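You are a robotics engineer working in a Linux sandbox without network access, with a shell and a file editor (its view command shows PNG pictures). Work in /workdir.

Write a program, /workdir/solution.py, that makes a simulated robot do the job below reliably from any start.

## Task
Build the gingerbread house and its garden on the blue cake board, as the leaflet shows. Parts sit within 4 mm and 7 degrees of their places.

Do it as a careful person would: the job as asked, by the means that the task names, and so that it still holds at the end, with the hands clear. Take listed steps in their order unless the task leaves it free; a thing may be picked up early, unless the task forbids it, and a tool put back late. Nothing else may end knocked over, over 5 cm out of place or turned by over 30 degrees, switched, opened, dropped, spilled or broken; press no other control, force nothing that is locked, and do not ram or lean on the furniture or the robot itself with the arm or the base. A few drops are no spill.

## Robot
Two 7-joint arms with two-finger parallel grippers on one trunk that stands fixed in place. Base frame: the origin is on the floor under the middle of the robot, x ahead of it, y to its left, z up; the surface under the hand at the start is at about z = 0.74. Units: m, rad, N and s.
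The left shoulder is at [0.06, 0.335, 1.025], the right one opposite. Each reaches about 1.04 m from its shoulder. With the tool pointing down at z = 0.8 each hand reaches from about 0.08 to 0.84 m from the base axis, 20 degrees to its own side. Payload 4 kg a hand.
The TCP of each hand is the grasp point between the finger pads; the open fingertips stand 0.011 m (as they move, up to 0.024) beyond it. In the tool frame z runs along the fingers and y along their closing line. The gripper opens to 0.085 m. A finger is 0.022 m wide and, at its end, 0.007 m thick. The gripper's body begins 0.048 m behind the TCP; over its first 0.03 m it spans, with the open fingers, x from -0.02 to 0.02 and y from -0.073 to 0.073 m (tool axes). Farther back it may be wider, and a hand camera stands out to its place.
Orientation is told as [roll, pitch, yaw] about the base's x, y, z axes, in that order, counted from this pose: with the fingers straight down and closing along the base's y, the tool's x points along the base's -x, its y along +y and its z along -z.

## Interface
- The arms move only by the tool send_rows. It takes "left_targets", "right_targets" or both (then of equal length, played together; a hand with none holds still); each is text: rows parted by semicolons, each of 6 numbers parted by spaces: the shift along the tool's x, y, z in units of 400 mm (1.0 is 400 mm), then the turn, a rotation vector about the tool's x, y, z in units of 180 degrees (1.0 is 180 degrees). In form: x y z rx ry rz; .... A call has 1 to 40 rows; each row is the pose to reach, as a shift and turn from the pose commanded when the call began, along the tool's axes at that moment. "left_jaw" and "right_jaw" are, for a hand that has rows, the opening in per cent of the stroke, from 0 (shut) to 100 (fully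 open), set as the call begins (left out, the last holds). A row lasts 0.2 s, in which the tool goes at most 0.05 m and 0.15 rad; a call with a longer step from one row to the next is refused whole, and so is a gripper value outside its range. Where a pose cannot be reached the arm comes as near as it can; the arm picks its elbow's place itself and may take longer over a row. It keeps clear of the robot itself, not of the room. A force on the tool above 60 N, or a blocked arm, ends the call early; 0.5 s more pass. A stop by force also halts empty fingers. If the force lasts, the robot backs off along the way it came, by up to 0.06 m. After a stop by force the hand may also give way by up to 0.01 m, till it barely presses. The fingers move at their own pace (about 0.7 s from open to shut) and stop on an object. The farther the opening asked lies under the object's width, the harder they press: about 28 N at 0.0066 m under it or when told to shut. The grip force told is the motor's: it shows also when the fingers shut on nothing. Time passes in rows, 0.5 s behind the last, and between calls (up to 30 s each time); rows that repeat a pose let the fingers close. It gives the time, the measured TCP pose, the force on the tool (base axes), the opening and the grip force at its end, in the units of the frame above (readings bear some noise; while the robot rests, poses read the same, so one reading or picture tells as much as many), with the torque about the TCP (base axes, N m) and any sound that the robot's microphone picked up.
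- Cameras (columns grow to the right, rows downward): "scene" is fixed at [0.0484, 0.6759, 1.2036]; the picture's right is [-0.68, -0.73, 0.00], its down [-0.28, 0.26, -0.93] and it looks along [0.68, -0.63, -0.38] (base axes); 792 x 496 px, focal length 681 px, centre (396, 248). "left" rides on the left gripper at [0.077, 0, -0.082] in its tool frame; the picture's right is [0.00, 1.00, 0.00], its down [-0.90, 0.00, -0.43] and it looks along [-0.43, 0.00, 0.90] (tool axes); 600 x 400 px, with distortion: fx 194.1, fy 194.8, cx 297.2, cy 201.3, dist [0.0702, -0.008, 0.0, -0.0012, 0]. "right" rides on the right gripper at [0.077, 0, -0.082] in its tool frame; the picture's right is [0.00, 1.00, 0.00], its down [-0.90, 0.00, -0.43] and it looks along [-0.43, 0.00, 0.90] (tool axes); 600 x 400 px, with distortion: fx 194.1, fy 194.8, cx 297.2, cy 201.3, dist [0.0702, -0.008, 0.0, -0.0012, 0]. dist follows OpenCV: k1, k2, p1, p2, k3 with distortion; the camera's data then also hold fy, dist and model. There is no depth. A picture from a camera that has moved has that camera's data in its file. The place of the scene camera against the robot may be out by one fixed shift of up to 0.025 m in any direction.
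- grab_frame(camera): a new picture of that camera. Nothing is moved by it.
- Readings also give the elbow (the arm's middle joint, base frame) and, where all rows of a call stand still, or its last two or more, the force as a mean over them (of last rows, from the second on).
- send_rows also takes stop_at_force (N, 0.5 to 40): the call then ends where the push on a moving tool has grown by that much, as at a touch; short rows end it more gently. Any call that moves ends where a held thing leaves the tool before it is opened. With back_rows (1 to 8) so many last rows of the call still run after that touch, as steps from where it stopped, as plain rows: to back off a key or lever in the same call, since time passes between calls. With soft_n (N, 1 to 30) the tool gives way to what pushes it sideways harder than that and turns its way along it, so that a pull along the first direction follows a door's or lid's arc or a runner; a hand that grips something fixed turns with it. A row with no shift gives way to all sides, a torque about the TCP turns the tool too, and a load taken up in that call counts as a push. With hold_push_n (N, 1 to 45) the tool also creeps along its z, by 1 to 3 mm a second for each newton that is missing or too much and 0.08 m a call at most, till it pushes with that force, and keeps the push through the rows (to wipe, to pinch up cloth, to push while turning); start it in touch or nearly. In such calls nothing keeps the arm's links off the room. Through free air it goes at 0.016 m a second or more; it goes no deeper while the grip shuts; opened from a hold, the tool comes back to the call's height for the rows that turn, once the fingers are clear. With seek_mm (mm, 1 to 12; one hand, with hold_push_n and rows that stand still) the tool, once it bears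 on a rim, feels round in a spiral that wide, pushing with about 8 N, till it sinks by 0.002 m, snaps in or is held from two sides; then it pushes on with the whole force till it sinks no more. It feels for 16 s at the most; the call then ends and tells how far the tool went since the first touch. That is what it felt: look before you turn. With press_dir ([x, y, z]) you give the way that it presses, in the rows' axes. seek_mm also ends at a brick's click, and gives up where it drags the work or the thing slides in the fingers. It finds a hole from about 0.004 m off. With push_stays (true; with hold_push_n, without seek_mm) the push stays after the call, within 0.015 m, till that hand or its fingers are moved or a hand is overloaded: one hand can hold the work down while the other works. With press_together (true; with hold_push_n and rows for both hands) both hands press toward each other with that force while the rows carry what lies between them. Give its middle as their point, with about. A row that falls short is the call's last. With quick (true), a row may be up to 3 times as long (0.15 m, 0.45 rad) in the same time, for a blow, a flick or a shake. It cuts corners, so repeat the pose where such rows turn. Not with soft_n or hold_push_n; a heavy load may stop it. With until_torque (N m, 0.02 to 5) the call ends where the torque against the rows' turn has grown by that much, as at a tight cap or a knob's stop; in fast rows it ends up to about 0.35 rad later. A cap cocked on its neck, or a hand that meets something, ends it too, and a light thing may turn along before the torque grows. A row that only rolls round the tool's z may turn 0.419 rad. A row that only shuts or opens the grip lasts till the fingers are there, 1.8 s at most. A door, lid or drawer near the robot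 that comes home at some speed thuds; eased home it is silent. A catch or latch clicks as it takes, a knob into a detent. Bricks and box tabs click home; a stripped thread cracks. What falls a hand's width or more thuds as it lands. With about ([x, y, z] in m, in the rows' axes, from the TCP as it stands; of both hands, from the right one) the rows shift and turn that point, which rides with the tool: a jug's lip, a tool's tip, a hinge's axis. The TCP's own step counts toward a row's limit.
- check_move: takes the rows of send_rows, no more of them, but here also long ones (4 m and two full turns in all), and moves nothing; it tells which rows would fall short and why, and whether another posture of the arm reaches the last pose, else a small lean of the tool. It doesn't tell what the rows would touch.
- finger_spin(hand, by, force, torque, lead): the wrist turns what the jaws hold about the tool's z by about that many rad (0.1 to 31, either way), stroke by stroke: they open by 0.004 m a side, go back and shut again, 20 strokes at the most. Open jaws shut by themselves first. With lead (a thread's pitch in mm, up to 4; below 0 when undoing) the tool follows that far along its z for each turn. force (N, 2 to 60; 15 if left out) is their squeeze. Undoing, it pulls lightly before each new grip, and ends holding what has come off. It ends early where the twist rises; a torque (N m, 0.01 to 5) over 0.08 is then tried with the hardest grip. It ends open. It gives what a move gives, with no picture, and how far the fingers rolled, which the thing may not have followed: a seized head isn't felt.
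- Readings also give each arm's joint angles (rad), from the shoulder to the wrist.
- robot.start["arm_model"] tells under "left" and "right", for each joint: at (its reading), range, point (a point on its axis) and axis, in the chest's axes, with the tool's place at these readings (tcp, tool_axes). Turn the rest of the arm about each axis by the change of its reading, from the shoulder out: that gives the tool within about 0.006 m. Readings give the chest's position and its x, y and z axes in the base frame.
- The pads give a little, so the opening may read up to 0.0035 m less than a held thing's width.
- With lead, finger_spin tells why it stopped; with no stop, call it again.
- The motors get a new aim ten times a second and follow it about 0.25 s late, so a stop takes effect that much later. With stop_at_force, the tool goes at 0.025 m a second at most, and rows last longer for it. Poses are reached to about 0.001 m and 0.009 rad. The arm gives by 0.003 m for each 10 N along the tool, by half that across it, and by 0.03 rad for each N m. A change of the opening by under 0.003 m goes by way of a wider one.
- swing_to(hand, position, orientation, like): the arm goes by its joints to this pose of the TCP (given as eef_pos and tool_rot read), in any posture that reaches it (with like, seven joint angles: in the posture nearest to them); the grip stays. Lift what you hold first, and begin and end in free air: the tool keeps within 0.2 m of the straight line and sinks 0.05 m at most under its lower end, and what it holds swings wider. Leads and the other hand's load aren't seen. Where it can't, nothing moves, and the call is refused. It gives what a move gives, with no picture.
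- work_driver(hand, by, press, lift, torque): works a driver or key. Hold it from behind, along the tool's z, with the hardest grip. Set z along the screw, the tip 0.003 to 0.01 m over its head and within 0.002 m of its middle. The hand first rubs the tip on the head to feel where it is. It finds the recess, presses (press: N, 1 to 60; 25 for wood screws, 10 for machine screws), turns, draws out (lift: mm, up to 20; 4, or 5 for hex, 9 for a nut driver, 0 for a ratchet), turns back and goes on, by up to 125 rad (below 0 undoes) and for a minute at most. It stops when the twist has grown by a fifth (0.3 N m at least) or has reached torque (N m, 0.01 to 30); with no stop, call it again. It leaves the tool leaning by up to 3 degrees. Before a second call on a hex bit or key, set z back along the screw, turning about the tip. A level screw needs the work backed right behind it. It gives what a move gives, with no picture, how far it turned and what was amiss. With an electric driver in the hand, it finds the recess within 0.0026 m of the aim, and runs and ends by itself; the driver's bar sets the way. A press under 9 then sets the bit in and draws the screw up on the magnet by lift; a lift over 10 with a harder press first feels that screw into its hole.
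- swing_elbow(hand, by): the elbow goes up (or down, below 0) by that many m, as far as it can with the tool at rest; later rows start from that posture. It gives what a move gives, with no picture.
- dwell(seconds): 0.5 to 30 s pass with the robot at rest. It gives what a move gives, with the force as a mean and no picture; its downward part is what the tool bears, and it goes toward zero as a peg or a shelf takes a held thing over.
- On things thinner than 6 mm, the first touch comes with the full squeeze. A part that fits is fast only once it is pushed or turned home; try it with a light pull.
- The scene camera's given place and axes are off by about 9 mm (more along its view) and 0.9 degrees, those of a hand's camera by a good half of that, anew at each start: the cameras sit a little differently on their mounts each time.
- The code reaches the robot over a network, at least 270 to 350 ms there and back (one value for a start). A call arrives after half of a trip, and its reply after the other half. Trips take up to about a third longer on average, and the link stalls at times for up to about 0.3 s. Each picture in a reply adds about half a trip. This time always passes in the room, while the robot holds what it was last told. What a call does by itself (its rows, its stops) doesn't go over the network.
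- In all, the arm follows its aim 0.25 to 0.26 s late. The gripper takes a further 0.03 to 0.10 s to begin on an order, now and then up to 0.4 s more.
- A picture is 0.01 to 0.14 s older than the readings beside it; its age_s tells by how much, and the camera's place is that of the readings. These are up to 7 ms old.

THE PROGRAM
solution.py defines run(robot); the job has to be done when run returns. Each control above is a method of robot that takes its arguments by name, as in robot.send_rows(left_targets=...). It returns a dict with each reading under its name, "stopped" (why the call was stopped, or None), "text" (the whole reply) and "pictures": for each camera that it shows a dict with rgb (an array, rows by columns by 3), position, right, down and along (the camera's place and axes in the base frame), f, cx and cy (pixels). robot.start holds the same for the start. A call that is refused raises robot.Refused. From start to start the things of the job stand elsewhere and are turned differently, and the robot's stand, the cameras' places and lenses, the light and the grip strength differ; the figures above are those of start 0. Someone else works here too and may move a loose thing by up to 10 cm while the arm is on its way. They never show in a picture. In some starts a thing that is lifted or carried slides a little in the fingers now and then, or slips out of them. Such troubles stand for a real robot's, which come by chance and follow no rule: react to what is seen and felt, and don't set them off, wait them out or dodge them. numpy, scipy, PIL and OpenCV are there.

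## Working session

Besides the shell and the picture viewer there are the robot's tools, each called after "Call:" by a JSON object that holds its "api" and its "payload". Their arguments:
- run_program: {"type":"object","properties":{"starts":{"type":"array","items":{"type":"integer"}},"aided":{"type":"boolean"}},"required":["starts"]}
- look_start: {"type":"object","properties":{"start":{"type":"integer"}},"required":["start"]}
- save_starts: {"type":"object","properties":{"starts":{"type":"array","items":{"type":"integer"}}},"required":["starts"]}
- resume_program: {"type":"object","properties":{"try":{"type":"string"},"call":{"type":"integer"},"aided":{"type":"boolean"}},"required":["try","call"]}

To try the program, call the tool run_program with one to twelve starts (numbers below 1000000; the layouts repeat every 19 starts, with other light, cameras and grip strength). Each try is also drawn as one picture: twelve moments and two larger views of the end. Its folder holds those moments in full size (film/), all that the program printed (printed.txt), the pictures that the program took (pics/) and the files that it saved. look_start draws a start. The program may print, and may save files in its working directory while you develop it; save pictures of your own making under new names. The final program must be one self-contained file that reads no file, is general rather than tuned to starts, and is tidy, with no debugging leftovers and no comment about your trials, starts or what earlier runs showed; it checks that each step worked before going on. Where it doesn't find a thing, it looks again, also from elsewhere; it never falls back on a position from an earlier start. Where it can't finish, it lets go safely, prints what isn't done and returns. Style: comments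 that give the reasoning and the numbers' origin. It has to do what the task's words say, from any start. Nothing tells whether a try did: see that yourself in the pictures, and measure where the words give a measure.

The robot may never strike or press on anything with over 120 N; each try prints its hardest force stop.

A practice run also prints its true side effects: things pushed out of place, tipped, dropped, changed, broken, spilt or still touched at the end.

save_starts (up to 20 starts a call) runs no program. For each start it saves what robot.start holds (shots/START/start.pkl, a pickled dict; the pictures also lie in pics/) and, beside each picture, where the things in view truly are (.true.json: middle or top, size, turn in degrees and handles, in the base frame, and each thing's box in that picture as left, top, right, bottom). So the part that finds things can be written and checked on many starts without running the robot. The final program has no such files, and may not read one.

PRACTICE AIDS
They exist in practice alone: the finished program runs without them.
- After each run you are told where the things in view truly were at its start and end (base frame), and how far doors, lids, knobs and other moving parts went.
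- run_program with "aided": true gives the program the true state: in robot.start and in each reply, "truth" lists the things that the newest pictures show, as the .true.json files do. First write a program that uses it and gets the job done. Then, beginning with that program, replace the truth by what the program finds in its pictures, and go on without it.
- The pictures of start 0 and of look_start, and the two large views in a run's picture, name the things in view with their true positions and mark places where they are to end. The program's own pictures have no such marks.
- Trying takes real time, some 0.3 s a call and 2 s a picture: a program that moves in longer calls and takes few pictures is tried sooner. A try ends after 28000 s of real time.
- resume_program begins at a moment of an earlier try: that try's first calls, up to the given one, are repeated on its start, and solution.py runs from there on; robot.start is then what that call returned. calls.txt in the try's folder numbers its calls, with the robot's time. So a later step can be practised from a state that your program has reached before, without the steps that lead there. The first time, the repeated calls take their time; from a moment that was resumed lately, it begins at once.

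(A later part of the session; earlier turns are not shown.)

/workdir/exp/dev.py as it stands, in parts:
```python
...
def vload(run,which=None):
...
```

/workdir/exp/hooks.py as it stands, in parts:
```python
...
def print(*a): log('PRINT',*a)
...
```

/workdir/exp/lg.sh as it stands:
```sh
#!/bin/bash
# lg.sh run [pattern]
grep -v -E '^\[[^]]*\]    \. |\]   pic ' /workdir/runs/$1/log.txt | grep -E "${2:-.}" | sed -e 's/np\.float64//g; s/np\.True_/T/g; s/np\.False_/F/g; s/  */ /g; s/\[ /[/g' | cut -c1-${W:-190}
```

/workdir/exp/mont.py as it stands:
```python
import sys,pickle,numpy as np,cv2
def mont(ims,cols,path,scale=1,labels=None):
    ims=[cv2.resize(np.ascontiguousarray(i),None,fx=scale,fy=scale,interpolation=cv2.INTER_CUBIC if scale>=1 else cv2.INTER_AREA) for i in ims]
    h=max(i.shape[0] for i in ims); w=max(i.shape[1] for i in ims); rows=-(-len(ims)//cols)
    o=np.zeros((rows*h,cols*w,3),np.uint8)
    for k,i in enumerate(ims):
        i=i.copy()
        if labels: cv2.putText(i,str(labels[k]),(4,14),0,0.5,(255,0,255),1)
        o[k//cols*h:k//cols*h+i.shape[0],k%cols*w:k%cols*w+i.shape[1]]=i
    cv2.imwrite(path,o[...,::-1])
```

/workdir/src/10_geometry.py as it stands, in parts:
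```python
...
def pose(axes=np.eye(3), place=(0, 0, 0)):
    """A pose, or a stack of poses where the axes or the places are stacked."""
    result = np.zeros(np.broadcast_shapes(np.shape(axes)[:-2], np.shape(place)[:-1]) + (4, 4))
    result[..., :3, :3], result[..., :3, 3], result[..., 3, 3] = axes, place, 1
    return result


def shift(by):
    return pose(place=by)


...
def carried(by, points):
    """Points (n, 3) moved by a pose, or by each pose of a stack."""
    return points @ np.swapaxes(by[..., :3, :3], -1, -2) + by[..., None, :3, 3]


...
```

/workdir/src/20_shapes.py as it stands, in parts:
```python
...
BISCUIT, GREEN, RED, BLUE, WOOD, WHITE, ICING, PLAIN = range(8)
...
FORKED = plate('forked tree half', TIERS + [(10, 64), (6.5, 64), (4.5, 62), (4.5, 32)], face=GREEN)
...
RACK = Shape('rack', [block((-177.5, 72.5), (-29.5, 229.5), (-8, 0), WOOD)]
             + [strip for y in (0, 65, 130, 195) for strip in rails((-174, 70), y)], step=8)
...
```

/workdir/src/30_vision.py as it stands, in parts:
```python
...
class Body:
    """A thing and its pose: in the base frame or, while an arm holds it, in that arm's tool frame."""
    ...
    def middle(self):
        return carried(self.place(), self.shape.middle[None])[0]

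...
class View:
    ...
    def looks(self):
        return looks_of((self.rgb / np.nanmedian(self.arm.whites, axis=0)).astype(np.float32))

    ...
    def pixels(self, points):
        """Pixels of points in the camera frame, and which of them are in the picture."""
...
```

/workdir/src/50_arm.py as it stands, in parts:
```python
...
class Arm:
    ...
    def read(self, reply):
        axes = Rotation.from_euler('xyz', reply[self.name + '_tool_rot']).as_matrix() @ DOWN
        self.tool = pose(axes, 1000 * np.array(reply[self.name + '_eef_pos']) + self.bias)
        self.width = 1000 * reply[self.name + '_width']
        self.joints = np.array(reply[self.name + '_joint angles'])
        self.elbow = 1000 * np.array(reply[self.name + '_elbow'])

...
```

View /workdir/runs/010_start4/film.png

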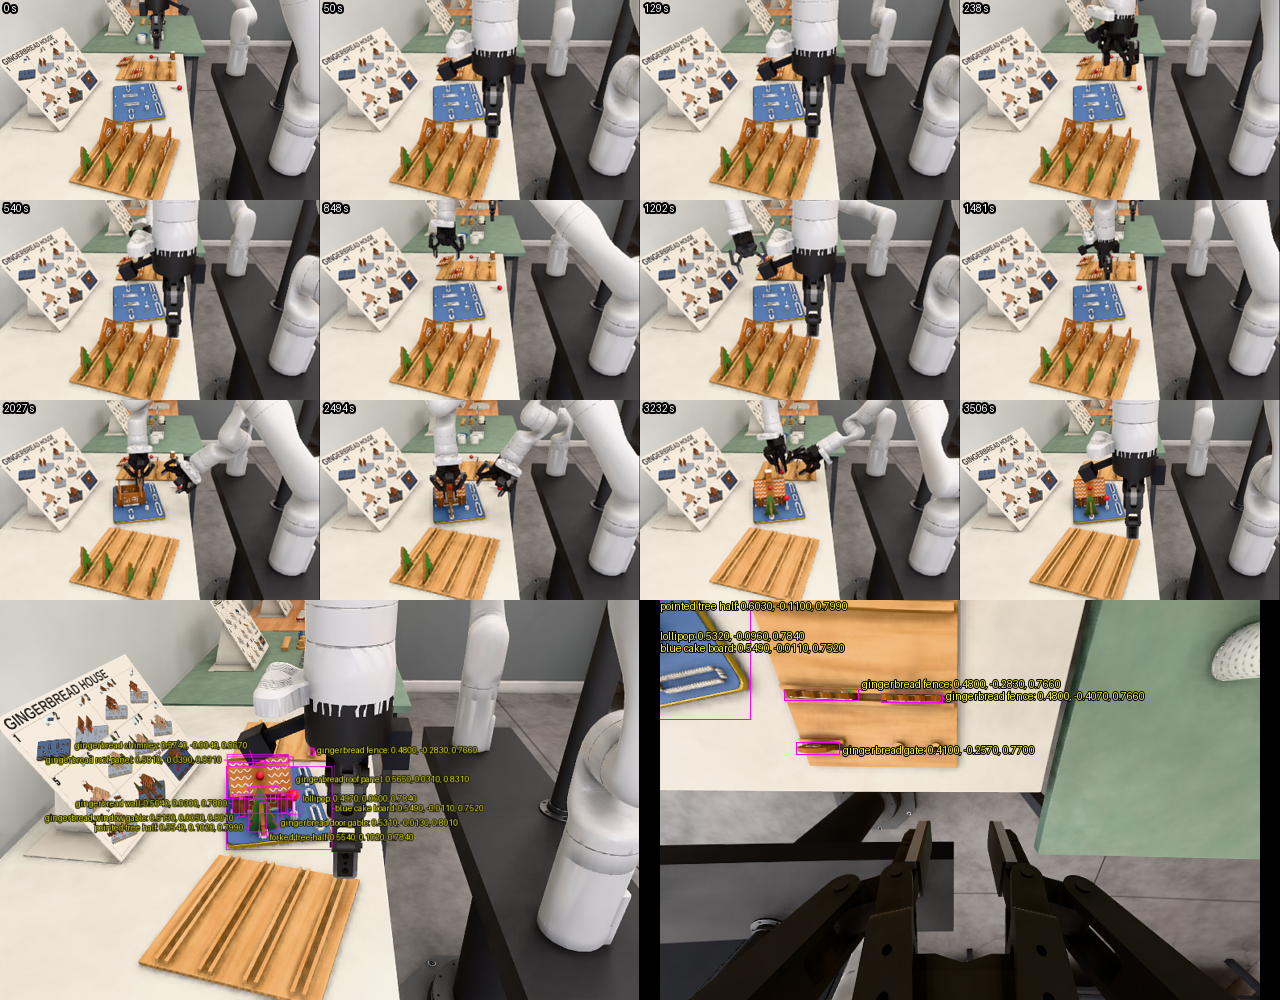

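```bash
cd /workdir && sed -n '/^\[375 /,$p' runs/010_start0/log.txt | sed -e 's/  */ /g; s/\[ /[/g' | cut -c1-260 | tail -75; ls runs/010_start0/film
```

```text
[416 r1121 c184 s685] . send_rows right 1 [697.1 99.8 886.7] q [0.77 1.11 0.3 0.59 -0.02 1.2 0.64] F [0.8, 0.5, -0.7] w 0.0162 
[417 r1123 c184 s688] . send_rows right 10 {'stop_at_force': 7.0} [697.9 97.2 857.8] q [0.78 1.12 0.3 0.65 -0.02 1.12 0.63] F [0.4, -0.2, -1.3] w 0.0162 
[418 r1124 c184 s689] . send_rows right 1 [696.5 99.9 858.8] q [0.79 1.13 0.31 0.65 -0.01 1.12 0.62] F [-0.1, -0.2, -1.1] w 0.0162 
[419 r1125 c184 s690] . send_rows right 1 [696.1 100.1 856.5] q [0.79 1.13 0.31 0.65 -0.01 1.12 0.62] F [0.2, 0.7, -1.0] w 0.0162 
[420 r1126 c184 s692] . send_rows right 1 [696.8 99.3 858. ] q [0.78 1.13 0.3 0.65 -0.02 1.13 0.63] F [0.2, -0.2, 0.0] w 0.0162 
[421 r1129 c184 s694] . send_rows right 6 {'stop_at_force': 4.0} [697.6 99.3 854.2] q [0.78 1.13 0.3 0.65 -0.01 1.12 0.62] F [0.0, 0.6, 0.5] w 0.0162 row 6 (right hand): the force on the tool changed by as much as was asked; the commanded pose now lies on the 
[422 r1131 c184 s694] pic 81 left
[423 r1133 c184 s694] pic 82 right
[423 r1134 c185 s694] measure roof panel True [81, 82] moved [-0.4 -0.9 -0.1 0.1 0. -0.7] blur 0.62 fit 398 0.89 credit 0.92 3500 (0.7s)
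[423 r1134 c185 s694] follow cake board True [81, 82] moved [0.6 0.1 0. -0. 0. -0. ] [554. 0.79] (0.2s)
[423 r1134 c185 s694] RELEASE roof panel 0.25 [-0.5 -0.2 0.8 0.2 -0. -0.6]
[424 r1137 c185 s698] . send_rows right 1 {'right_jaw': 32.94} [696.9 99.9 854. ] q [0.78 1.13 0.3 0.65 -0.01 1.12 0.62] F [0.3, -1.0, -0.3] w 0.0279 
[425 r1138 c185 s700] . send_rows right 8 [680.4 101.8 894.1] q [0.8 1.06 0.3 0.68 -0. 1.16 0.62] F [-0.2, -0.1, -0.5] w 0.0279 
[426 r1140 c185 s700] pic 83 left
[427 r1141 c185 s700] pic 84 right
[427 r1141 c185 s700] follow cake board True [83, 84] moved [-0.1 -0.2 0. -0. 0. -0. ] [572. 0.79] (0.3s)
[427 r1142 c186 s700] measure roof panel True [83, 84] moved [-0. -0.4 0. -0.2 0.1 0.4] blur 0.58 fit 496 0.98 credit 0.90 3278 (0.6s)
[427 r1143 c187 s700] put SITS roof panel 0.29 [-0.5 -0.6 0.8 -0. 0.1 -0.2] (8.4s)
[427 r1144 c188 s700] choose chimney 0.9 left (0.1s)
[427 r1144 c188 s700] TAKE left chimney w24.0 at [-0. 3. 53.] z [0. -0.26 -0.97] y [-1. -0. -0.] lean 15 wider (np.float64(0.0),) [527. -53. 764.]
[428 r1146 c188 s706] . send_rows left 1 {'left_jaw': 42.35} [637.9 208.9 848.7] q [-0.28 0.88 -0.28 1.44 -0.59 0.9 0.65] F [-0.6, 0.3, -0.6] w 0.0367 
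[430 r1148 c188 s709] . send_rows left 6 [581.7 80. 854.6] q [-0.1 0.77 -0.42 1.67 -0.52 0.56 0.84] F [-4.0, -7.9, 1.8] w 0.0367 stopped in row 6 (right hand): the arm was blocked (hand on the other arm); the commanded pose is now the measured one 
[430 r1148 c188 s709] PRINT Trouble: the left arm was held up on its way.
[430 r1148 c188 s709] choose chimney 1.2 left (0.0s)
[430 r1148 c188 s709] TAKE left chimney w26.0 at [6. -0. 56.] z [-0.26 0. -0.97] y [0. 1. 0.] lean 14 wider (np.float64(0.0),) [527. -53. 764.]
[430 r1149 c188 s709] route left NONE [541.3 -45.6 840.4] z[-0.22 -0.11 -0.97] x[-0.86 -0.44 0.24] (0.6s)
[432 r1151 c188 s712] . send_rows right 9 [592.3 -34.8 919.6] q [0.78 0.71 0.3 1.29 0.03 1. 0.51] F [3.2, -1.2, -0.4] w 0.0279 force on the tool passed its limit at 66 N (the readings are from after the stop) (hand on the other arm); the commanded pose is now 
[432 r1151 c188 s712] PRINT Trouble: the right arm was held up on its way.
[432 r1151 c189 s712] choose chimney 1.3 left (0.0s)
[432 r1151 c189 s712] TAKE left chimney w26.0 at [-0. 0. 56.] z [0.26 -0. -0.97] y [-0. -1. 0.] lean 16 wider (np.float64(0.0),) [527. -53. 764.]
[432 r1152 c189 s712] route left NONE [515.1 -59.1 839.9] z[0.24 0.12 -0.96] x[0.85 0.44 0.27] (0.5s)
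[434 r1154 c189 s715] . send_rows right 8 [560.4 -94.4 934.2] q [0.81 0.56 0.38 1.55 0.05 0.86 0.38] F [2.7, -4.2, 0.7] w 0.0279 force on the tool passed its limit at 70 N (the readings are from after the stop) (hand on the other arm); the commanded pose is no
[434 r1154 c189 s715] PRINT Trouble: the right arm was held up on its way.
[434 r1154 c189 s715] choose chimney 1.1 left (0.0s)
[434 r1154 c189 s715] TAKE left chimney w24.0 at [-0. 8. 60.] z [0. -0.26 -0.97] y [-1. -0. -0.] lean 15 wider (np.float64(0.0),) [527. -53. 764.]
[435 r1154 c189 s715] CHECK left hand would fall short: row 3 (row 3: the arm would meet the other arm; short by 0.028 m and 0.105 rad; another posture of the arm reaches the last pose)
[435 r1154 c189 s715] PRINT Trouble: the left arm cannot follow its route.
[435 r1154 c189 s715] choose chimney 1.5 left (0.0s)
[435 r1154 c189 s715] TAKE left chimney w24.0 at [-0. 6. 49.] z [0. -0.26 -0.97] y [-1. -0. -0.] lean 15 wider (np.float64(0.0),) [527. -53. 764.]
[436 r1155 c189 s715] CHECK left hand would fall short: row 3 (row 3: the arm would meet the other arm; short by 0.029 m and 0.087 rad; another posture of the arm reaches the last pose)
[436 r1155 c189 s715] PRINT Trouble: the left arm cannot follow its route.
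[436 r1155 c189 s715] choose chimney 1.6 left (0.0s)
[436 r1155 c189 s715] TAKE left chimney w26.0 at [-6. 0. 50.] z [0.26 -0. -0.97] y [0. 1. 0.] lean 16 wider (np.float64(0.0),) [527. -53. 764.]
[436 r1156 c190 s715] route left NONE [509.7 -61.9 834.3] z[0.24 0.12 -0.96] x[-0.85 -0.44 -0.27] (0.6s)
[438 r1158 c190 s719] . send_rows right 7 [528.9 -149.9 946.2] q [0.82 0.43 0.42 1.73 0.09 0.79 0.29] F [2.2, -5.2, -0.2] w 0.0279 force on the tool passed its limit at 70 N (the readings are from after the stop) (hand on the other arm); the commanded pose is 
[438 r1158 c190 s719] PRINT Trouble: the right arm was held up on its way.
[438 r1158 c190 s719] choose chimney 1.1 left (0.0s)
[438 r1158 c190 s719] TAKE left chimney w24.0 at [-0. 3. 53.] z [0. -0.26 -0.97] y [-1. -0. -0.] lean 15 wider (np.float64(0.0),) [527. -53. 764.]
[440 r1160 c190 s721] . send_rows left 2 [521.6 -62. 875.6] q [0.38 0.71 -0.29 1.53 -0.18 0.65 0.63] F [-1.1, -1.2, -2.1] w 0.0367 stopped in row 2 (left hand): the arm was blocked (hand on the other arm); the commanded pose is now the measured one 
[440 r1160 c190 s721] PRINT Trouble: the left arm was held up on its way.
[440 r1160 c190 s721] choose chimney 1.4 left (0.0s)
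[440 r1160 c190 s721] TAKE left chimney w24.0 at [-0. -3. 53.] z [0. 0.26 -0.97] y [-1. -0. -0.] lean 15 wider (np.float64(0.0),) [527. -53. 764.]
[441 r1161 c190 s721] CHECK left hand would fall short: row 3, 4, 5, 6 (row 3: the arm would meet the other arm; short by 0.007 m and 0.105 rad; no clear posture reaches the last pose from here; it does with the tool turned by [-0.489, 0.14, 0.087] rad about t
[441 r1161 c190 s721] PRINT Trouble: the left arm cannot follow its route.
[441 r1161 c190 s721] choose chimney 1.1 left (0.0s)
[441 r1161 c190 s721] TAKE left chimney w24.0 at [-0. 1. 60.] z [0. -0.26 -0.97] y [-1. -0. -0.] lean 15 wider (np.float64(0.0),) [527. -53. 764.]
[443 r1162 c190 s724] . send_rows left 2 [525.1 -45.1 869.1] q [0.46 0.69 -0.2 1.53 -0.09 0.66 0.58] F [1.1, 1.0, 25.6] w 0.0367 
[443 r1162 c190 s724] PRINT Trouble: the left arm was held up on its way.
[445 r1164 c190 s726] . send_rows left 9 [491.2 39.5 899. ] q [0.53 0.56 -0.06 1.61 -0.01 0.85 0.41] F [-1.3, 2.7, 3.1] w 0.0367 force on the tool passed its limit at 62 N (the readings are from after the stop) (hand on the other arm); the commanded pose is no
[445 r1164 c190 s726] Traceback (most recent call last):
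 File "solution.py", line 1950, in run
 j.build(); j.finish()
 ~~~~~~~~^^
 File "solution.py", line 1848, in finish
 self.park(arm)
 ~~~~~~~~~^^^^^
 File "solution.py", line 1360, in park
 arm.travel(legs)
 ~~~~~~~~~~^^^^^^
 File "solution.py", line 1117, in travel
 raise Trouble(f'the {self.name} arm was held up on its way')
<run_path>.Trouble: the left arm was held up on its way

[445 r1164 c190 s726] SEATS [('wall', 0.24), ('wall', 0.26), ('door g', 0.48), ('window', 0.4), ('roof p', 0.29), ('roof p', 0.14)]
[445 r1164 c190 s726] END; open ['chimney', 'forked tree half', 'forked tree half', 'pointed tree half', 'pointed tree half', 'lollipop', 'lollipop', 'fence', 'gate', 'fence'] memory MB 354
00_0s.png
01_25s.png
02_53s.png
03_94s.png
04_123s.png
05_158s.png
06_231s.png
07_287s.png
08_359s.png
09_497s.png
10_615s.png
11_726s.png
```

View /workdir/runs/010_start0/film.png

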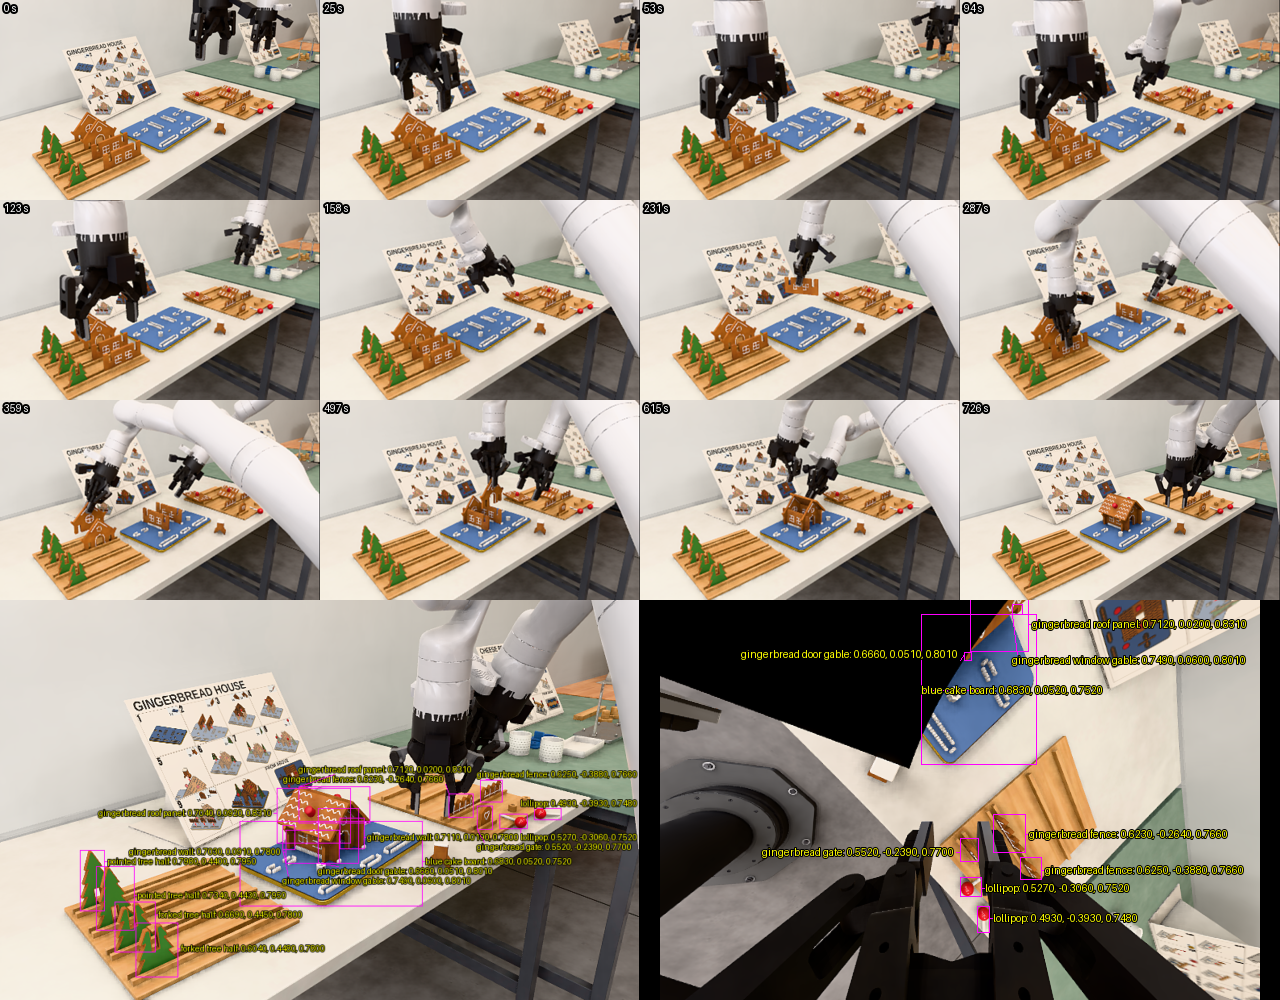

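```bash
cd /workdir && grep -n -B14 -m1 'CHECK' runs/010_start1/log.txt | sed -e 's/  */ /g; s/\[ /[/g' | cut -c1-330; echo; grep -B6 -m2 'CHECK' runs/010_start1/log.txt | tail -7| sed -e 's/  */ /g; s/\[ /[/g' | cut -c1-300; echo;  exp/lg.sh 010_start1 'tree' | head -20; exp/lg.sh 010_start4 'tree' | head -12
```

```text
1078-[964 r2961 c948 s1996] measure fence True [165, 167, 166, 154, 132] moved [0. -0.1 0.1 0.2 -0. 0. ] blur 0.60 fit 421 0.78 credit 0.83 3489 (0.6s)
1079-[964 r2962 c949 s1996] measure fence True [165, 166, 167, 154, 132] moved [-0. -0.1 0.2 -0.1 0. 0. ] blur 0.66 fit 463 0.76 credit 0.79 3251 (0.6s)
1080-[964 r2963 c950 s1996] measure roof panel True [167, 165, 136, 141, 128] moved [-0. 0.2 0.1 0. 0. 0. ] blur 0.48 fit 1330 0.83 credit 0.86 16349 (0.7s)
1081-[964 r2964 c950 s1996] measure lollipop True [166, 165, 167, 154, 132] moved [0.2 -0.1 -0. 0. 0. 0. ] blur 0.67 fit 600 0.79 credit 1.14 1002 (0.6s)
1082-[964 r2967 c954 s1996] measure roof panel True [167, 165, 128, 150, 154] moved [-0.1 0.3 0.2 0. 0. 0. ] blur 0.63 fit 1674 0.56 credit 0.76 11746 (3.4s)
1083-[964 r2968 c955 s1996] measure lollipop True [166, 165, 167, 128, 154] moved [0.2 0.1 0.1 -0. 0. 0. ] blur 0.64 fit 589 0.87 credit 1.07 1234 (0.6s)
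1084-[964 r2969 c956 s1996] measure chimney True [166, 165, 151, 129, 131] moved [0. -0.1 -0. -0.1 -0. -0.1] blur 0.76 fit 417 0.85 credit 0.92 2553 (0.6s)
1085-[964 r2975 c962 s1996] search forked tree half None (5.9s)
1086-[966 r2990 c962 s2030] . send_rows left 9 [546.4 237.5 888.4] q [2.68 -0.67 2.44 1.67 0.21 0.88 -0.65] F [-1.0, -1.4, 0.8] w 0.0854 
1087-[967 r2991 c962 s2031] . swing_elbow left 1 {'by': 0.02} [546.4 237.8 888.3] q [2.84 -0.61 2.7 1.66 -0.02 0.88 -0.45] F [-0.4, 0.1, -0.2] w 0.0854 
1088-[969 r2992 c962 s2034] . send_rows left 8 [544.6 200. 894.5] q [3.06 -0.46 2.6 2.06 1.13 0.47 -1.34] F [0.7, 0.9, -0.1] w 0.0854 
1089-[970 r2994 c962 s2034] pic 171 left
1090-[972 r2996 c962 s2038] . send_rows left 9 [549.3 135.8 896.5] q [2.91 -0.6 2.25 1.97 1.16 0.62 -2.4 ] F [0.3, 0.7, 0.5] w 0.0854 
1091-[973 r2997 c962 s2039] . swing_elbow left 1 {'by': 0.03} [548.9 135.7 896.4] q [3.03 -0.53 2.46 1.96 1.01 0.51 -2.28] F [-0.9, -0.2, -0.7] w 0.0854 
1092:[974 r2997 c962 s2039] CHECK left hand would fall short: row 9 (row 9: joint 1, 7 at its end (1 is at the shoulder); short by 0.008 m and 0.122 rad; another posture of the arm reaches the last pose)

[997 r3021 c962 s2070] pic 175 left
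[999 r3023 c962 s2073] . send_rows left 10 [469.9 376.8 1020.6] q [2.5 -0.31 2.51 1.64 0.19 1.25 -1.61] F [-0.5, 1.2, 0.4] w 0.0854 
[1000 r3024 c962 s2073] pic 176 left
[1002 r3026 c962 s2077] . send_rows left 8 [619.7 170.7 1029.8] q [2.9 -0.5 2.27 1.53 0.72 0.96 -2.38] F [0.0, 0.4, 1.2] w 0.0854 
[1003 r3027 c962 s2079] . swing_elbow left 1 {'by': 0.02} [619.7 170.6 1029.7] q [2.92 -0.49 2.33 1.53 0.68 0.95 -2.36] F [0.4, 0.2, -0.2] w 0.0854 
[1004 r3028 c963 s2079] pic 177 left
[1005 r3029 c963 s2079] CHECK left hand would fall short: row 5, 6, 7 (row 5: joint 1 at its end (1 is at the shoulder); short by 0.009 m and 0.017 rad; another posture of the arm reaches the last pose)

[122 r243 c47 s163] measure forked tree half True [4, 2, 3, 1, 0] moved [-0.7 0.4 -0.2 0.5 -0.1 -1.8] blur 1.42 fit 416 0.52 credit 0.29 863 (2.4s)
[122 r246 c50 s163] measure forked tree half False [4, 2, 3, 1, 0] moved [0. 0. 0. 0. 0. -0.] blur 3.91 fit 590 0.38 credit -0.04 1245 (2.5s)
[122 r251 c53 s163] measure pointed tree half True [3, 4, 2, 1, 0] moved [-0.2 -0.4 1.1 -0.5 -0.3 0.9] blur 1.00 fit 731 0.54 credit 0.31 1670 (2.8s)
[122 r257 c56 s163] measure pointed tree half True [3, 4, 2, 1, 14] moved [-0.2 -0. 1.2 -0.4 -0.2 0.3] blur 1.02 fit 636 0.51 credit 0.24 1579 (2.6s)
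[122 r305 c86 s163] search forked tree half None (1.0s)
[179 r437 c111 s263] measure forked tree half True [4, 26, 24, 2, 3] moved [-0.5 0.5 -0. 0.2 0.4 -0. ] blur 1.47 fit 332 0.69 credit 0.49 962 (2.1s)
[179 r440 c114 s263] measure pointed tree half True [3, 25, 4, 26, 24] moved [-0.1 0.5 0.7 -0. -0. -0.5] blur 0.88 fit 821 0.57 credit 0.44 2228 (2.6s)
[179 r443 c117 s263] measure pointed tree half True [3, 25, 4, 26, 24] moved [-0.1 -0.2 0.5 -0.4 0. 0.1] blur 0.92 fit 705 0.60 credit 0.39 1978 (2.8s)
[179 r457 c131 s263] search forked tree half None (3.5s)
[196 r516 c144 s315] measure forked tree half True [4, 26, 24, 2, 3] moved [-0. -0.1 0.1 -0.2 0. -0. ] blur 1.46 fit 419 0.61 credit 0.49 954 (2.4s)
[196 r519 c147 s315] measure pointed tree half True [3, 25, 4, 26, 24] moved [0. -0. 0.1 -0.1 -0. -0. ] blur 0.88 fit 821 0.56 credit 0.44 2229 (2.5s)
[196 r521 c149 s315] measure pointed tree half True [3, 25, 4, 26, 24] moved [0.1 -0.2 0.1 -0.1 -0. 0.1] blur 0.93 fit 700 0.61 credit 0.40 1977 (2.4s)
[196 r534 c162 s315] search forked tree half None (4.0s)
[218 r601 c174 s376] measure forked tree half True [4, 26, 24, 2, 39] moved [0.1 -0.5 0.6 -0.4 -0.4 0.9] blur 1.76 fit 420 0.58 credit 0.54 831 (1.9s)
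[218 r603 c177 s376] measure pointed tree half True [3, 25, 4, 26, 24] moved [-0. -0.3 0.1 0. -0. 0. ] blur 0.88 fit 821 0.56 credit 0.45 2222 (2.3s)
[218 r606 c179 s376] measure pointed tree half True [3, 25, 4, 26, 24] moved [-0. -0.2 -0.1 0.1 -0. -0.1] blur 0.91 fit 715 0.59 credit 0.39 1978 (2.3s)
[218 r618 c191 s376] search forked tree half None (3.5s)
[246 r682 c204 s442] measure forked tree half True [44, 42, 43, 4, 26] moved [0.4 -0.8 0.3 -0.7 0.1 1. ] blur 0.70 fit 434 0.60 credit 0.56 2148 (2.6s)
[246 r685 c207 s442] measure pointed tree half True [42, 43, 44, 3, 25] moved [-1. -0. -0.8 0.1 0.6 0.3] blur 0.64 fit 771 0.57 credit 0.51 4033 (2.7s)
[246 r688 c210 s442] measure pointed tree half True [43, 42, 3, 25, 4] moved [-0.7 0.1 -0.8 -0. 0.2 0.4] blur 0.74 fit 591 0.60 credit 0.45 2771 (3.0s)
[122 r222 c40 s168] measure forked tree half False [4, 2, 1, 3, 0] moved [0. 0. -0. 0. 0. 0.] blur 3.91 fit 511 0.65 credit 0.10 1140 (2.4s)
[122 r225 c43 s168] measure forked tree half False [4, 2, 1, 3, 0] moved [0. 0. -0. 0. 0. 0.] blur 3.91 fit 545 0.49 credit 0.10 1209 (2.3s)
[122 r227 c46 s168] measure pointed tree half True [2, 4, 3, 1, 0] moved [-0.5 0.4 1.2 -0. -0.2 -0.5] blur 0.96 fit 758 0.44 credit 0.26 1746 (2.4s)
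[122 r231 c48 s168] measure pointed tree half True [3, 1, 2, 4, 16] moved [-0.5 -0.6 1.3 -0.6 -0.2 0.6] blur 0.86 fit 716 0.65 credit 0.39 1681 (2.5s)
[122 r257 c66 s168] search forked tree half None (1.4s)
[122 r283 c83 s168] search forked tree half None (1.3s)
[180 r424 c106 s273] measure pointed tree half True [2, 4, 24, 26, 25] moved [-0.2 0. 1.3 0.1 0.1 0. ] blur 0.96 fit 850 0.54 credit 0.41 2090 (2.5s)
[180 r426 c108 s273] measure pointed tree half True [25, 3, 1, 23, 2] moved [0.3 -0.3 0.1 -0.5 -0.3 0.1] blur 0.95 fit 647 0.66 credit 0.26 1431 (2.3s)
[180 r438 c119 s273] search forked tree half None (3.6s)
[180 r440 c121 s273] search forked tree half None (1.8s)
[201 r494 c128 s324] measure pointed tree half True [2, 4, 26, 24, 25] moved [0. -0.1 0.2 -0. 0. -0. ] blur 0.96 fit 848 0.54 credit 0.41 2095 (2.4s)
[201 r497 c130 s324] measure pointed tree half True [25, 3, 1, 23, 2] moved [0.1 -0. -0. -0. -0. 0. ] blur 0.95 fit 650 0.66 credit 0.27 1431 (2.5s)
```

```bash
cd /workdir && W=210 exp/lg.sh 010_start4 | sed -n '/^\[1482 /,$p' | grep -v follow | head -90
```

```text
[1482 r3915 c838 s2595] measure pointed tree half True [278, 279, 280] moved [-0.2 -0. 0.1 0.2 0. 0.4] blur 0.56 fit 253 0.67 credit 0.65 1585 (1.3s)
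[1482 r3916 c839 s2595] put SITS pointed tree half 0.42 [1.1 -1.3 0. -0.3 -0.5 -0.5] (14.5s)
[1482 r3916 c839 s2595] choose pointed tree half 1.4 left (0.4s)
[1482 r3916 c839 s2595] TAKE left pointed tree half w7.0 at [-0. 0. 96.] z [0. -0. -1.] y [0. 1. 0.] lean 1 wider ((0.0),) [637. 389. 796.]
[1492 r3929 c839 s2612] audit [281] [('pointed tree half', -0.02, 226)]
[1495 r3933 c840 s2615] measure pointed tree half True [282] moved [0.5 -1.2 0.5 0. 0.2 -1.3] blur 1.62 fit 87 0.72 credit 0.69 450 (0.1s)
[1503 r3941 c840 s2626] take got 7.2 (1.4s)
[1504 r3944 c840 s2628] PUT left pointed tree half [-108. 30. 0.]
[1519 r3977 c841 s2650] measure pointed tree half True [283, 284] moved [-1.1 1. -0.4 0.1 -0.1 -0.3] blur 0.78 fit 221 0.80 credit 0.85 2433 (0.6s)
[1526 r3993 c842 s2659] measure pointed tree half True [283, 284, 285] moved [-0.3 0.2 -0.3 -0.2 0. 0.3] blur 0.60 fit 357 0.75 credit 0.77 4175 (0.6s)
[1527 r3997 c843 s2659] measure pointed tree half True [283, 284, 285, 286] moved [-0.1 0.1 -0. 0. -0. 0.2] blur 0.52 fit 494 0.72 credit 0.73 5911 (0.5s)
[1536 r4017 c847 s2674] measure pointed tree half True [283, 284, 285, 286, 287] moved [0. -0.1 0. 0.1 0. 0. ] blur 0.49 fit 625 0.65 credit 0.71 6739 (3.0s)
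[1544 r4049 c851 s2693] measure pointed tree half True [288, 289] moved [1.3 -1.2 -1.3 -1.1 -0.4 -2.6] blur 5.02 fit 76 0.71 credit 0.77 629 (1.0s)
[1544 r4050 c851 s2693] RELEASE pointed tree half 0.55 [1. -1.7 -1. -0.9 -0.4 -2.5]
[1548 r4062 c852 s2699] measure pointed tree half True [290, 291] moved [-0.3 0.5 -0.1 0.2 1.6 0.5] blur 1.89 fit 127 0.59 credit 0.61 501 (1.1s)
[1548 r4062 c853 s2699] route right NONE [470.3 160.1 806. ] z[0.36 -0.27 -0.89] x[0.82 0.54 0.17] (0.3s)
[1548 r4063 c853 s2699] route right NONE [433.4 108.4 828.3] z[0.28 -0.31 -0.91] x[0.37 0.91 -0.2 ] (0.5s)
[1553 r4073 c855 s2708] measure pointed tree half True [290, 291, 292] moved [-0.1 0. 2.1 0.2 -1.2 0.5] blur 0.83 fit 256 0.66 credit 0.60 1066 (2.0s)
[1553 r4073 c856 s2708] route right NONE [465.1 85.9 835.6] z[0.3 0.64 -0.71] x[0.61 -0.7 -0.37] (0.4s)
[1553 r4074 c856 s2708] route right NONE [435.9 29.3 813.7] z[0.59 -0.07 -0.8 ] x[-0.16 0.97 -0.2 ] (0.3s)
[1553 r4074 c856 s2708] route right NONE [426.3 27.4 828.7] z[0.58 -0.11 -0.81] x[-0.29 0.9 -0.34] (0.3s)
[1553 r4074 c857 s2708] route right NONE [422.2 93.4 843.2] z[0.26 -0.24 -0.94] x[0.2 0.96 -0.19] (0.3s)
[1553 r4075 c857 s2708] route right NONE [416.1 114. 846. ] z[0.26 0.15 -0.95] x[0.32 0.92 0.23] (0.3s)
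[1553 r4075 c857 s2708] PRINT Trouble: the right hand finds no place to look from.
[1553 r4084 c866 s2708] choose lollipop 6.2 left (8.1s)
[1553 r4085 c867 s2708] choose lollipop 4.5 right (0.4s)
[1553 r4085 c867 s2708] TAKE right lollipop w24.0 at [-17. 8. 63.] z [0.78 -0.36 -0.51] y [-0.5 -0.9 -0.1] lean 23 wider ((0.0),) [511. -547. 750.]
[1562 r4105 c869 s2733] measure lollipop True [294] moved [0. -0.1 -0.1 0.1 -0.1 0.2] blur 1.40 fit 111 0.94 credit 0.83 668 (0.1s)
[1570 r4112 c869 s2744] take got 23.0 (1.5s)
[1571 r4114 c869 s2746] PUT right lollipop [80. -35. 0.]
[1587 r4139 c870 s2767] measure lollipop True [295, 296] moved [1.5 -2.5 -1.2 -1.4 -1. -0.9] blur 0.76 fit 159 0.79 credit 1.01 784 (0.6s)
[1592 r4149 c871 s2775] measure lollipop True [295, 296, 297] moved [-0.2 -0. 0.6 -0.4 0.2 0.8] blur 0.56 fit 266 0.80 credit 0.95 1244 (0.4s)
[1595 r4155 c873 s2778] measure lollipop True [295, 296, 297, 298] moved [-0.2 -0.3 0.4 -0.5 0.2 1. ] blur 0.48 fit 385 0.69 credit 0.94 1734 (1.6s)
[1596 r4160 c874 s2778] measure lollipop True [295, 296, 297, 298, 299] moved [0. -0.1 0.1 -0.1 -0. 0.8] blur 0.44 fit 504 0.70 credit 0.93 2174 (1.2s)
[1604 r4190 c877 s2795] measure lollipop True [300, 301] moved [-0.6 0.2 -0.4 0. 0.2 -0.1] blur 6.21 fit 150 0.76 credit 0.95 1366 (0.5s)
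[1604 r4190 c877 s2795] RELEASE lollipop 0.22 [0.4 -0.5 -0.7 -0. -0.1 -0.1]
[1608 r4201 c878 s2800] measure lollipop True [302, 303] moved [-1.1 1.8 -0.2 1.6 1.8 0.2] blur 1.62 fit 190 0.74 credit 0.90 903 (0.4s)
[1613 r4211 c879 s2808] measure lollipop True [302, 303, 304] moved [1.5 -0.7 -0.3 -0.9 -1.5 0.5] blur 0.54 fit 296 0.80 credit 0.93 1430 (0.4s)
[1613 r4212 c880 s2808] put SITS lollipop 0.38 [0.8 0.6 -1.2 0.8 0.2 0.6] (10.8s)
[1613 r4224 c891 s2808] choose lollipop 5.5 left (10.9s)
[1613 r4224 c891 s2808] TAKE left lollipop w23.9 at [2. -18. 63.] z [-0.12 0.86 -0.5 ] y [-1. -0.1 -0. ] lean 22 wider ((0.0),) [379. -137. 749.]
[1622 r4243 c892 s2831] measure lollipop True [306] moved [-0.1 0.4 0.3 0.2 0.3 0.3] blur 1.28 fit 121 0.76 credit 1.06 592 (0.1s)
[1626 r4248 c892 s2838] take got 23.8 (1.2s)
[1627 r4250 c892 s2840] PUT left lollipop [-80. -35. 0.]
[1644 r4281 c893 s2864] measure lollipop True [307, 308] moved [3.7 4. 0. 3.3 -4. -0.5] blur 0.63 fit 204 0.78 credit 0.94 333 (0.5s)
[1645 r4284 c894 s2864] measure lollipop True [307, 308, 309] moved [0.1 0.1 0. -0.1 -0.1 -0.7] blur 0.54 fit 301 0.77 credit 1.03 593 (0.4s)
[1648 r4290 c895 s2869] measure lollipop True [307, 308, 309, 310] moved [-0.1 0.1 0. -0.1 -0.1 -0.7] blur 0.48 fit 376 0.73 credit 1.02 976 (0.4s)
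[1651 r4296 c896 s2873] measure lollipop True [307, 308, 309, 310, 311] moved [0.1 -0.1 0.1 0. -0. -1.3] blur 0.43 fit 466 0.72 credit 0.97 1258 (0.5s)
[1661 r4318 c899 s2889] measure lollipop True [312, 313] moved [-1. 6.1 0.1 6.4 0.8 -0.6] blur 0.83 fit 170 0.71 credit 0.85 553 (0.5s)
[1662 r4323 c899 s2894] PRINT Trouble: the lollipop did not go home.
[1662 r4323 c899 s2894] PUT left lollipop [-80. -35. 0.]
[1666 r4329 c899 s2896] measure lollipop True [314, 315] moved [0.8 -6.6 0.4 -6.3 -0.3 1.1] blur 0.65 fit 183 0.79 credit 1.16 652 (0.5s)
[1671 r4338 c900 s2905] measure lollipop True [314, 315, 316] moved [0. 0.7 0.1 0.5 -0.2 0.6] blur 0.53 fit 247 0.78 credit 1.18 830 (0.4s)
[1672 r4341 c901 s2905] measure lollipop True [314, 315, 316, 317] moved [0.2 0.1 0. -0. -0.3 1. ] blur 0.47 fit 319 0.80 credit 1.13 993 (0.5s)
[1677 r4350 c902 s2913] measure lollipop True [314, 315, 316, 317, 318] moved [-0. 0.1 0.1 -0. 0.2 0.4] blur 0.42 fit 404 0.79 credit 1.03 1433 (0.5s)
[1686 r4372 c906 s2928] measure lollipop True [319, 320] moved [-1.9 -2.1 0.1 -3.6 1.6 0.3] blur 1.27 fit 187 0.54 credit 0.86 738 (1.4s)
[1686 r4372 c906 s2928] RELEASE lollipop 0.64 [-2.5 -0.3 0.2 -3.3 1.6 0.8]
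[1690 r4383 c908 s2934] measure lollipop True [321, 322] moved [3.2 -3.3 0.2 -3.8 -3.2 -0.3] blur 0.81 fit 212 0.66 credit 1.04 800 (1.3s)
[1695 r4392 c909 s2943] measure lollipop True [321, 322, 323] moved [-0. 0.1 0.1 0.1 -0.1 -0.4] blur 0.50 fit 316 0.72 credit 1.03 1346 (0.5s)
[1695 r4393 c910 s2943] PRINT Trouble: the lollipop does not sit.
[1695 r4393 c910 s2943] RECOUNT [497. 61. 785.]
[1728 r4451 c912 s2992] measure wall True [324, 325, 326] moved [-0.9 -0.3 0.5 0.1 -0.7 -0.4] blur 3.30 fit 35 0.77 credit 0.82 202 (0.3s)
[1728 r4451 c912 s2992] measure wall True [324, 326, 325] moved [-0.3 -0.2 0.1 -0.5 0.1 -0.3] blur 1.50 fit 77 0.82 credit 0.76 409 (0.3s)
[1728 r4452 c913 s2992] measure door gable True [324, 325, 326] moved [-0. 0.5 -0.8 0.7 -0.3 0.1] blur 1.09 fit 162 0.70 credit 0.83 786 (0.3s)
[1728 r4453 c914 s2992] measure forked tree half True [324, 326, 325] moved [-0.7 0. 0.8 0.1 -0.2 0.2] blur 1.04 fit 188 0.51 credit 0.40 461 (1.6s)
[1728 r4454 c915 s2992] measure pointed tree half True [325, 326] moved [0.2 0.4 -0. 0.6 0.7 -0.6] blur 1.95 fit 147 0.50 credit 0.64 148 (1.0s)
[1728 r4456 c917 s2992] measure pointed tree half True [324, 326, 325] moved [-0.4 0.7 -0.7 0.1 -0.5 0.9] blur 0.74 fit 271 0.58 credit 0.64 1040 (1.7s)
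[1728 r4456 c917 s2992] measure gate True [324] moved [-0.1 -0. -0.3 0.2 0.2 -1.1] blur 2.47 fit 38 0.92 credit 0.88 208 (0.1s)
[1728 r4457 c918 s2992] measure fence True [325, 324, 326] moved [-0.3 1.3 -0.4 1. -0.5 0.1] blur 1.02 fit 169 0.82 credit 0.80 1009 (0.3s)
[1728 r4457 c918 s2992] measure roof panel True [324, 326, 325] moved [-0.1 -0.1 -1.1 0.1 0.3 0.3] blur 0.63 fit 403 0.88 credit 0.85 4606 (0.3s)
[1728 r4458 c918 s2992] measure lollipop True [324, 326, 325] moved [2.7 -1.6 -0.2 0.7 -2.4 -0.3] blur 0.69 fit 328 0.78 credit 1.07 503 (0.3s)
[1728 r4460 c920 s2992] measure roof panel True [324, 325, 326] moved [0.8 0.7 0.4 -0.3 0. 0.4] blur 0.95 fit 174 0.67 credit 0.76 884 (1.8s)
[1728 r4460 c921 s2992] measure lollipop True [324, 325, 326] moved [3.3 4.1 0.9 4.6 -4.6 0. ] blur 0.87 fit 308 0.77 credit 0.95 444 (0.3s)
[1728 r4460 c921 s2992] recount done (11.1s)
[1728 r4569 c1017 s2992] choose lollipop 6.5 left (95.4s)
[1728 r4571 c1019 s2992] choose lollipop 1.4 right (1.0s)
[1728 r4571 c1019 s2992] TAKE right lollipop w23.9 at [-1. 0. 69.] z [0.07 0. -1. ] y [-0.6 -0.8 -0. ] lean 10 wider ((0.0),) [529. -95. 785.]
[1734 r4603 c1019 s3029] audit [327] [('forked tree half', 0.14, 129)]
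[1737 r4609 c1021 s3033] measure lollipop True [328] moved [-1. -0.1 0.2 -0.4 0.6 0. ] blur 1.37 fit 90 0.84 credit 0.91 646 (0.1s)
[1745 r4622 c1021 s3045] take got 23.5 (1.9s)
[1746 r4626 c1021 s3047] PUT right lollipop [80. -35. 0.]
[1757 r4650 c1022 s3061] measure lollipop True [329, 330] moved [-2.8 -5.6 2.1 -5.3 4.4 -0.2] blur 0.75 fit 134 0.71 credit 0.85 1049 (0.5s)
[1758 r4655 c1023 s3061] measure lollipop True [329, 330, 331] moved [-0. 0. 0.1 0.2 -0. -0.7] blur 0.65 fit 186 0.69 credit 0.85 1047 (1.5s)
[1767 r4680 c1025 s3077] measure lollipop True [329, 330, 331, 332] moved [-0.1 0.6 -1.8 -0.2 0.2 -3.2] blur 0.50 fit 330 0.71 credit 0.91 1318 (1.6s)
[1768 r4685 c1026 s3077] measure lollipop True [329, 330, 331, 332, 333] moved [0. 0. -0.2 -0.1 -0. -2.7] blur 0.44 fit 429 0.72 credit 0.92 1591 (0.6s)
[1778 r4719 c1031 s3096] measure lollipop True [334, 335] moved [-8.1 -2.4 -0. -2.7 7.5 0.8] blur 0.99 fit 140 0.44 credit 0.88 1039 (1.1s)
[1779 r4727 c1031 s3102] PRINT Trouble: the lollipop did not go home.
[1779 r4727 c1031 s3102] PUT right lollipop [80. -35. 0.]
[1796 r4764 c1032 s3126] measure lollipop True [336, 337] moved [7. 1.9 -0.6 1.5 -8.5 -1.6] blur 1.06 fit 151 0.73 credit 2.15 107 (0.6s)
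[1801 r4776 c1033 s3133] measure lollipop True [336, 337, 338] moved [-1. 0.5 0.7 1. 1.7 -0.5] blur 0.70 fit 234 0.77 credit 1.32 342 (0.5s)
```

```bash
cd /workdir && export OMP_NUM_THREADS=1 OPENBLAS_NUM_THREADS=1; cat > exp/s6.py <<'EOF'
exec(open('exp/dev.py').read())
rows=[]
for run in ('010_start1','010_start4'):
    A,V=vload(run,range(0,23)); B=V[22].bodies; ims=[]
    rack=[b for b in B if b.shape is RACK][0]; b=Body(FORKED,rack.pose@shift((-135,65,0)))
    print([np.nanmedian(a.whites,axis=0) for a in A.values()])
    for n in (4,2,3,1,0):
        v=V[n]; u=v.pixels(carried(inv(v.camera),b.middle()[None]))[0][0].astype(int)
        c=lambda im:cv2.resize(cv2.copyMakeBorder(im,30,30,30,30,0)[u[1]:u[1]+60,u[0]:u[0]+60],None,fx=4,fy=4,interpolation=0)
        ims.append(np.vstack([c(v.rgb),c(np.dstack([v.looks[BISCUIT],v.looks[GREEN],v.looks[WOOD]]))]))
    rows.append(np.hstack(ims))
cv2.imwrite('tmp/a.png',np.vstack(rows)[...,::-1])
EOF
python exp/s6.py
```

```text
[array([1.  , 0.95, 0.91]), array([1.  , 0.95, 0.89])]
[array([1.  , 0.95, 0.9 ]), array([1.  , 0.96, 0.89])]
```

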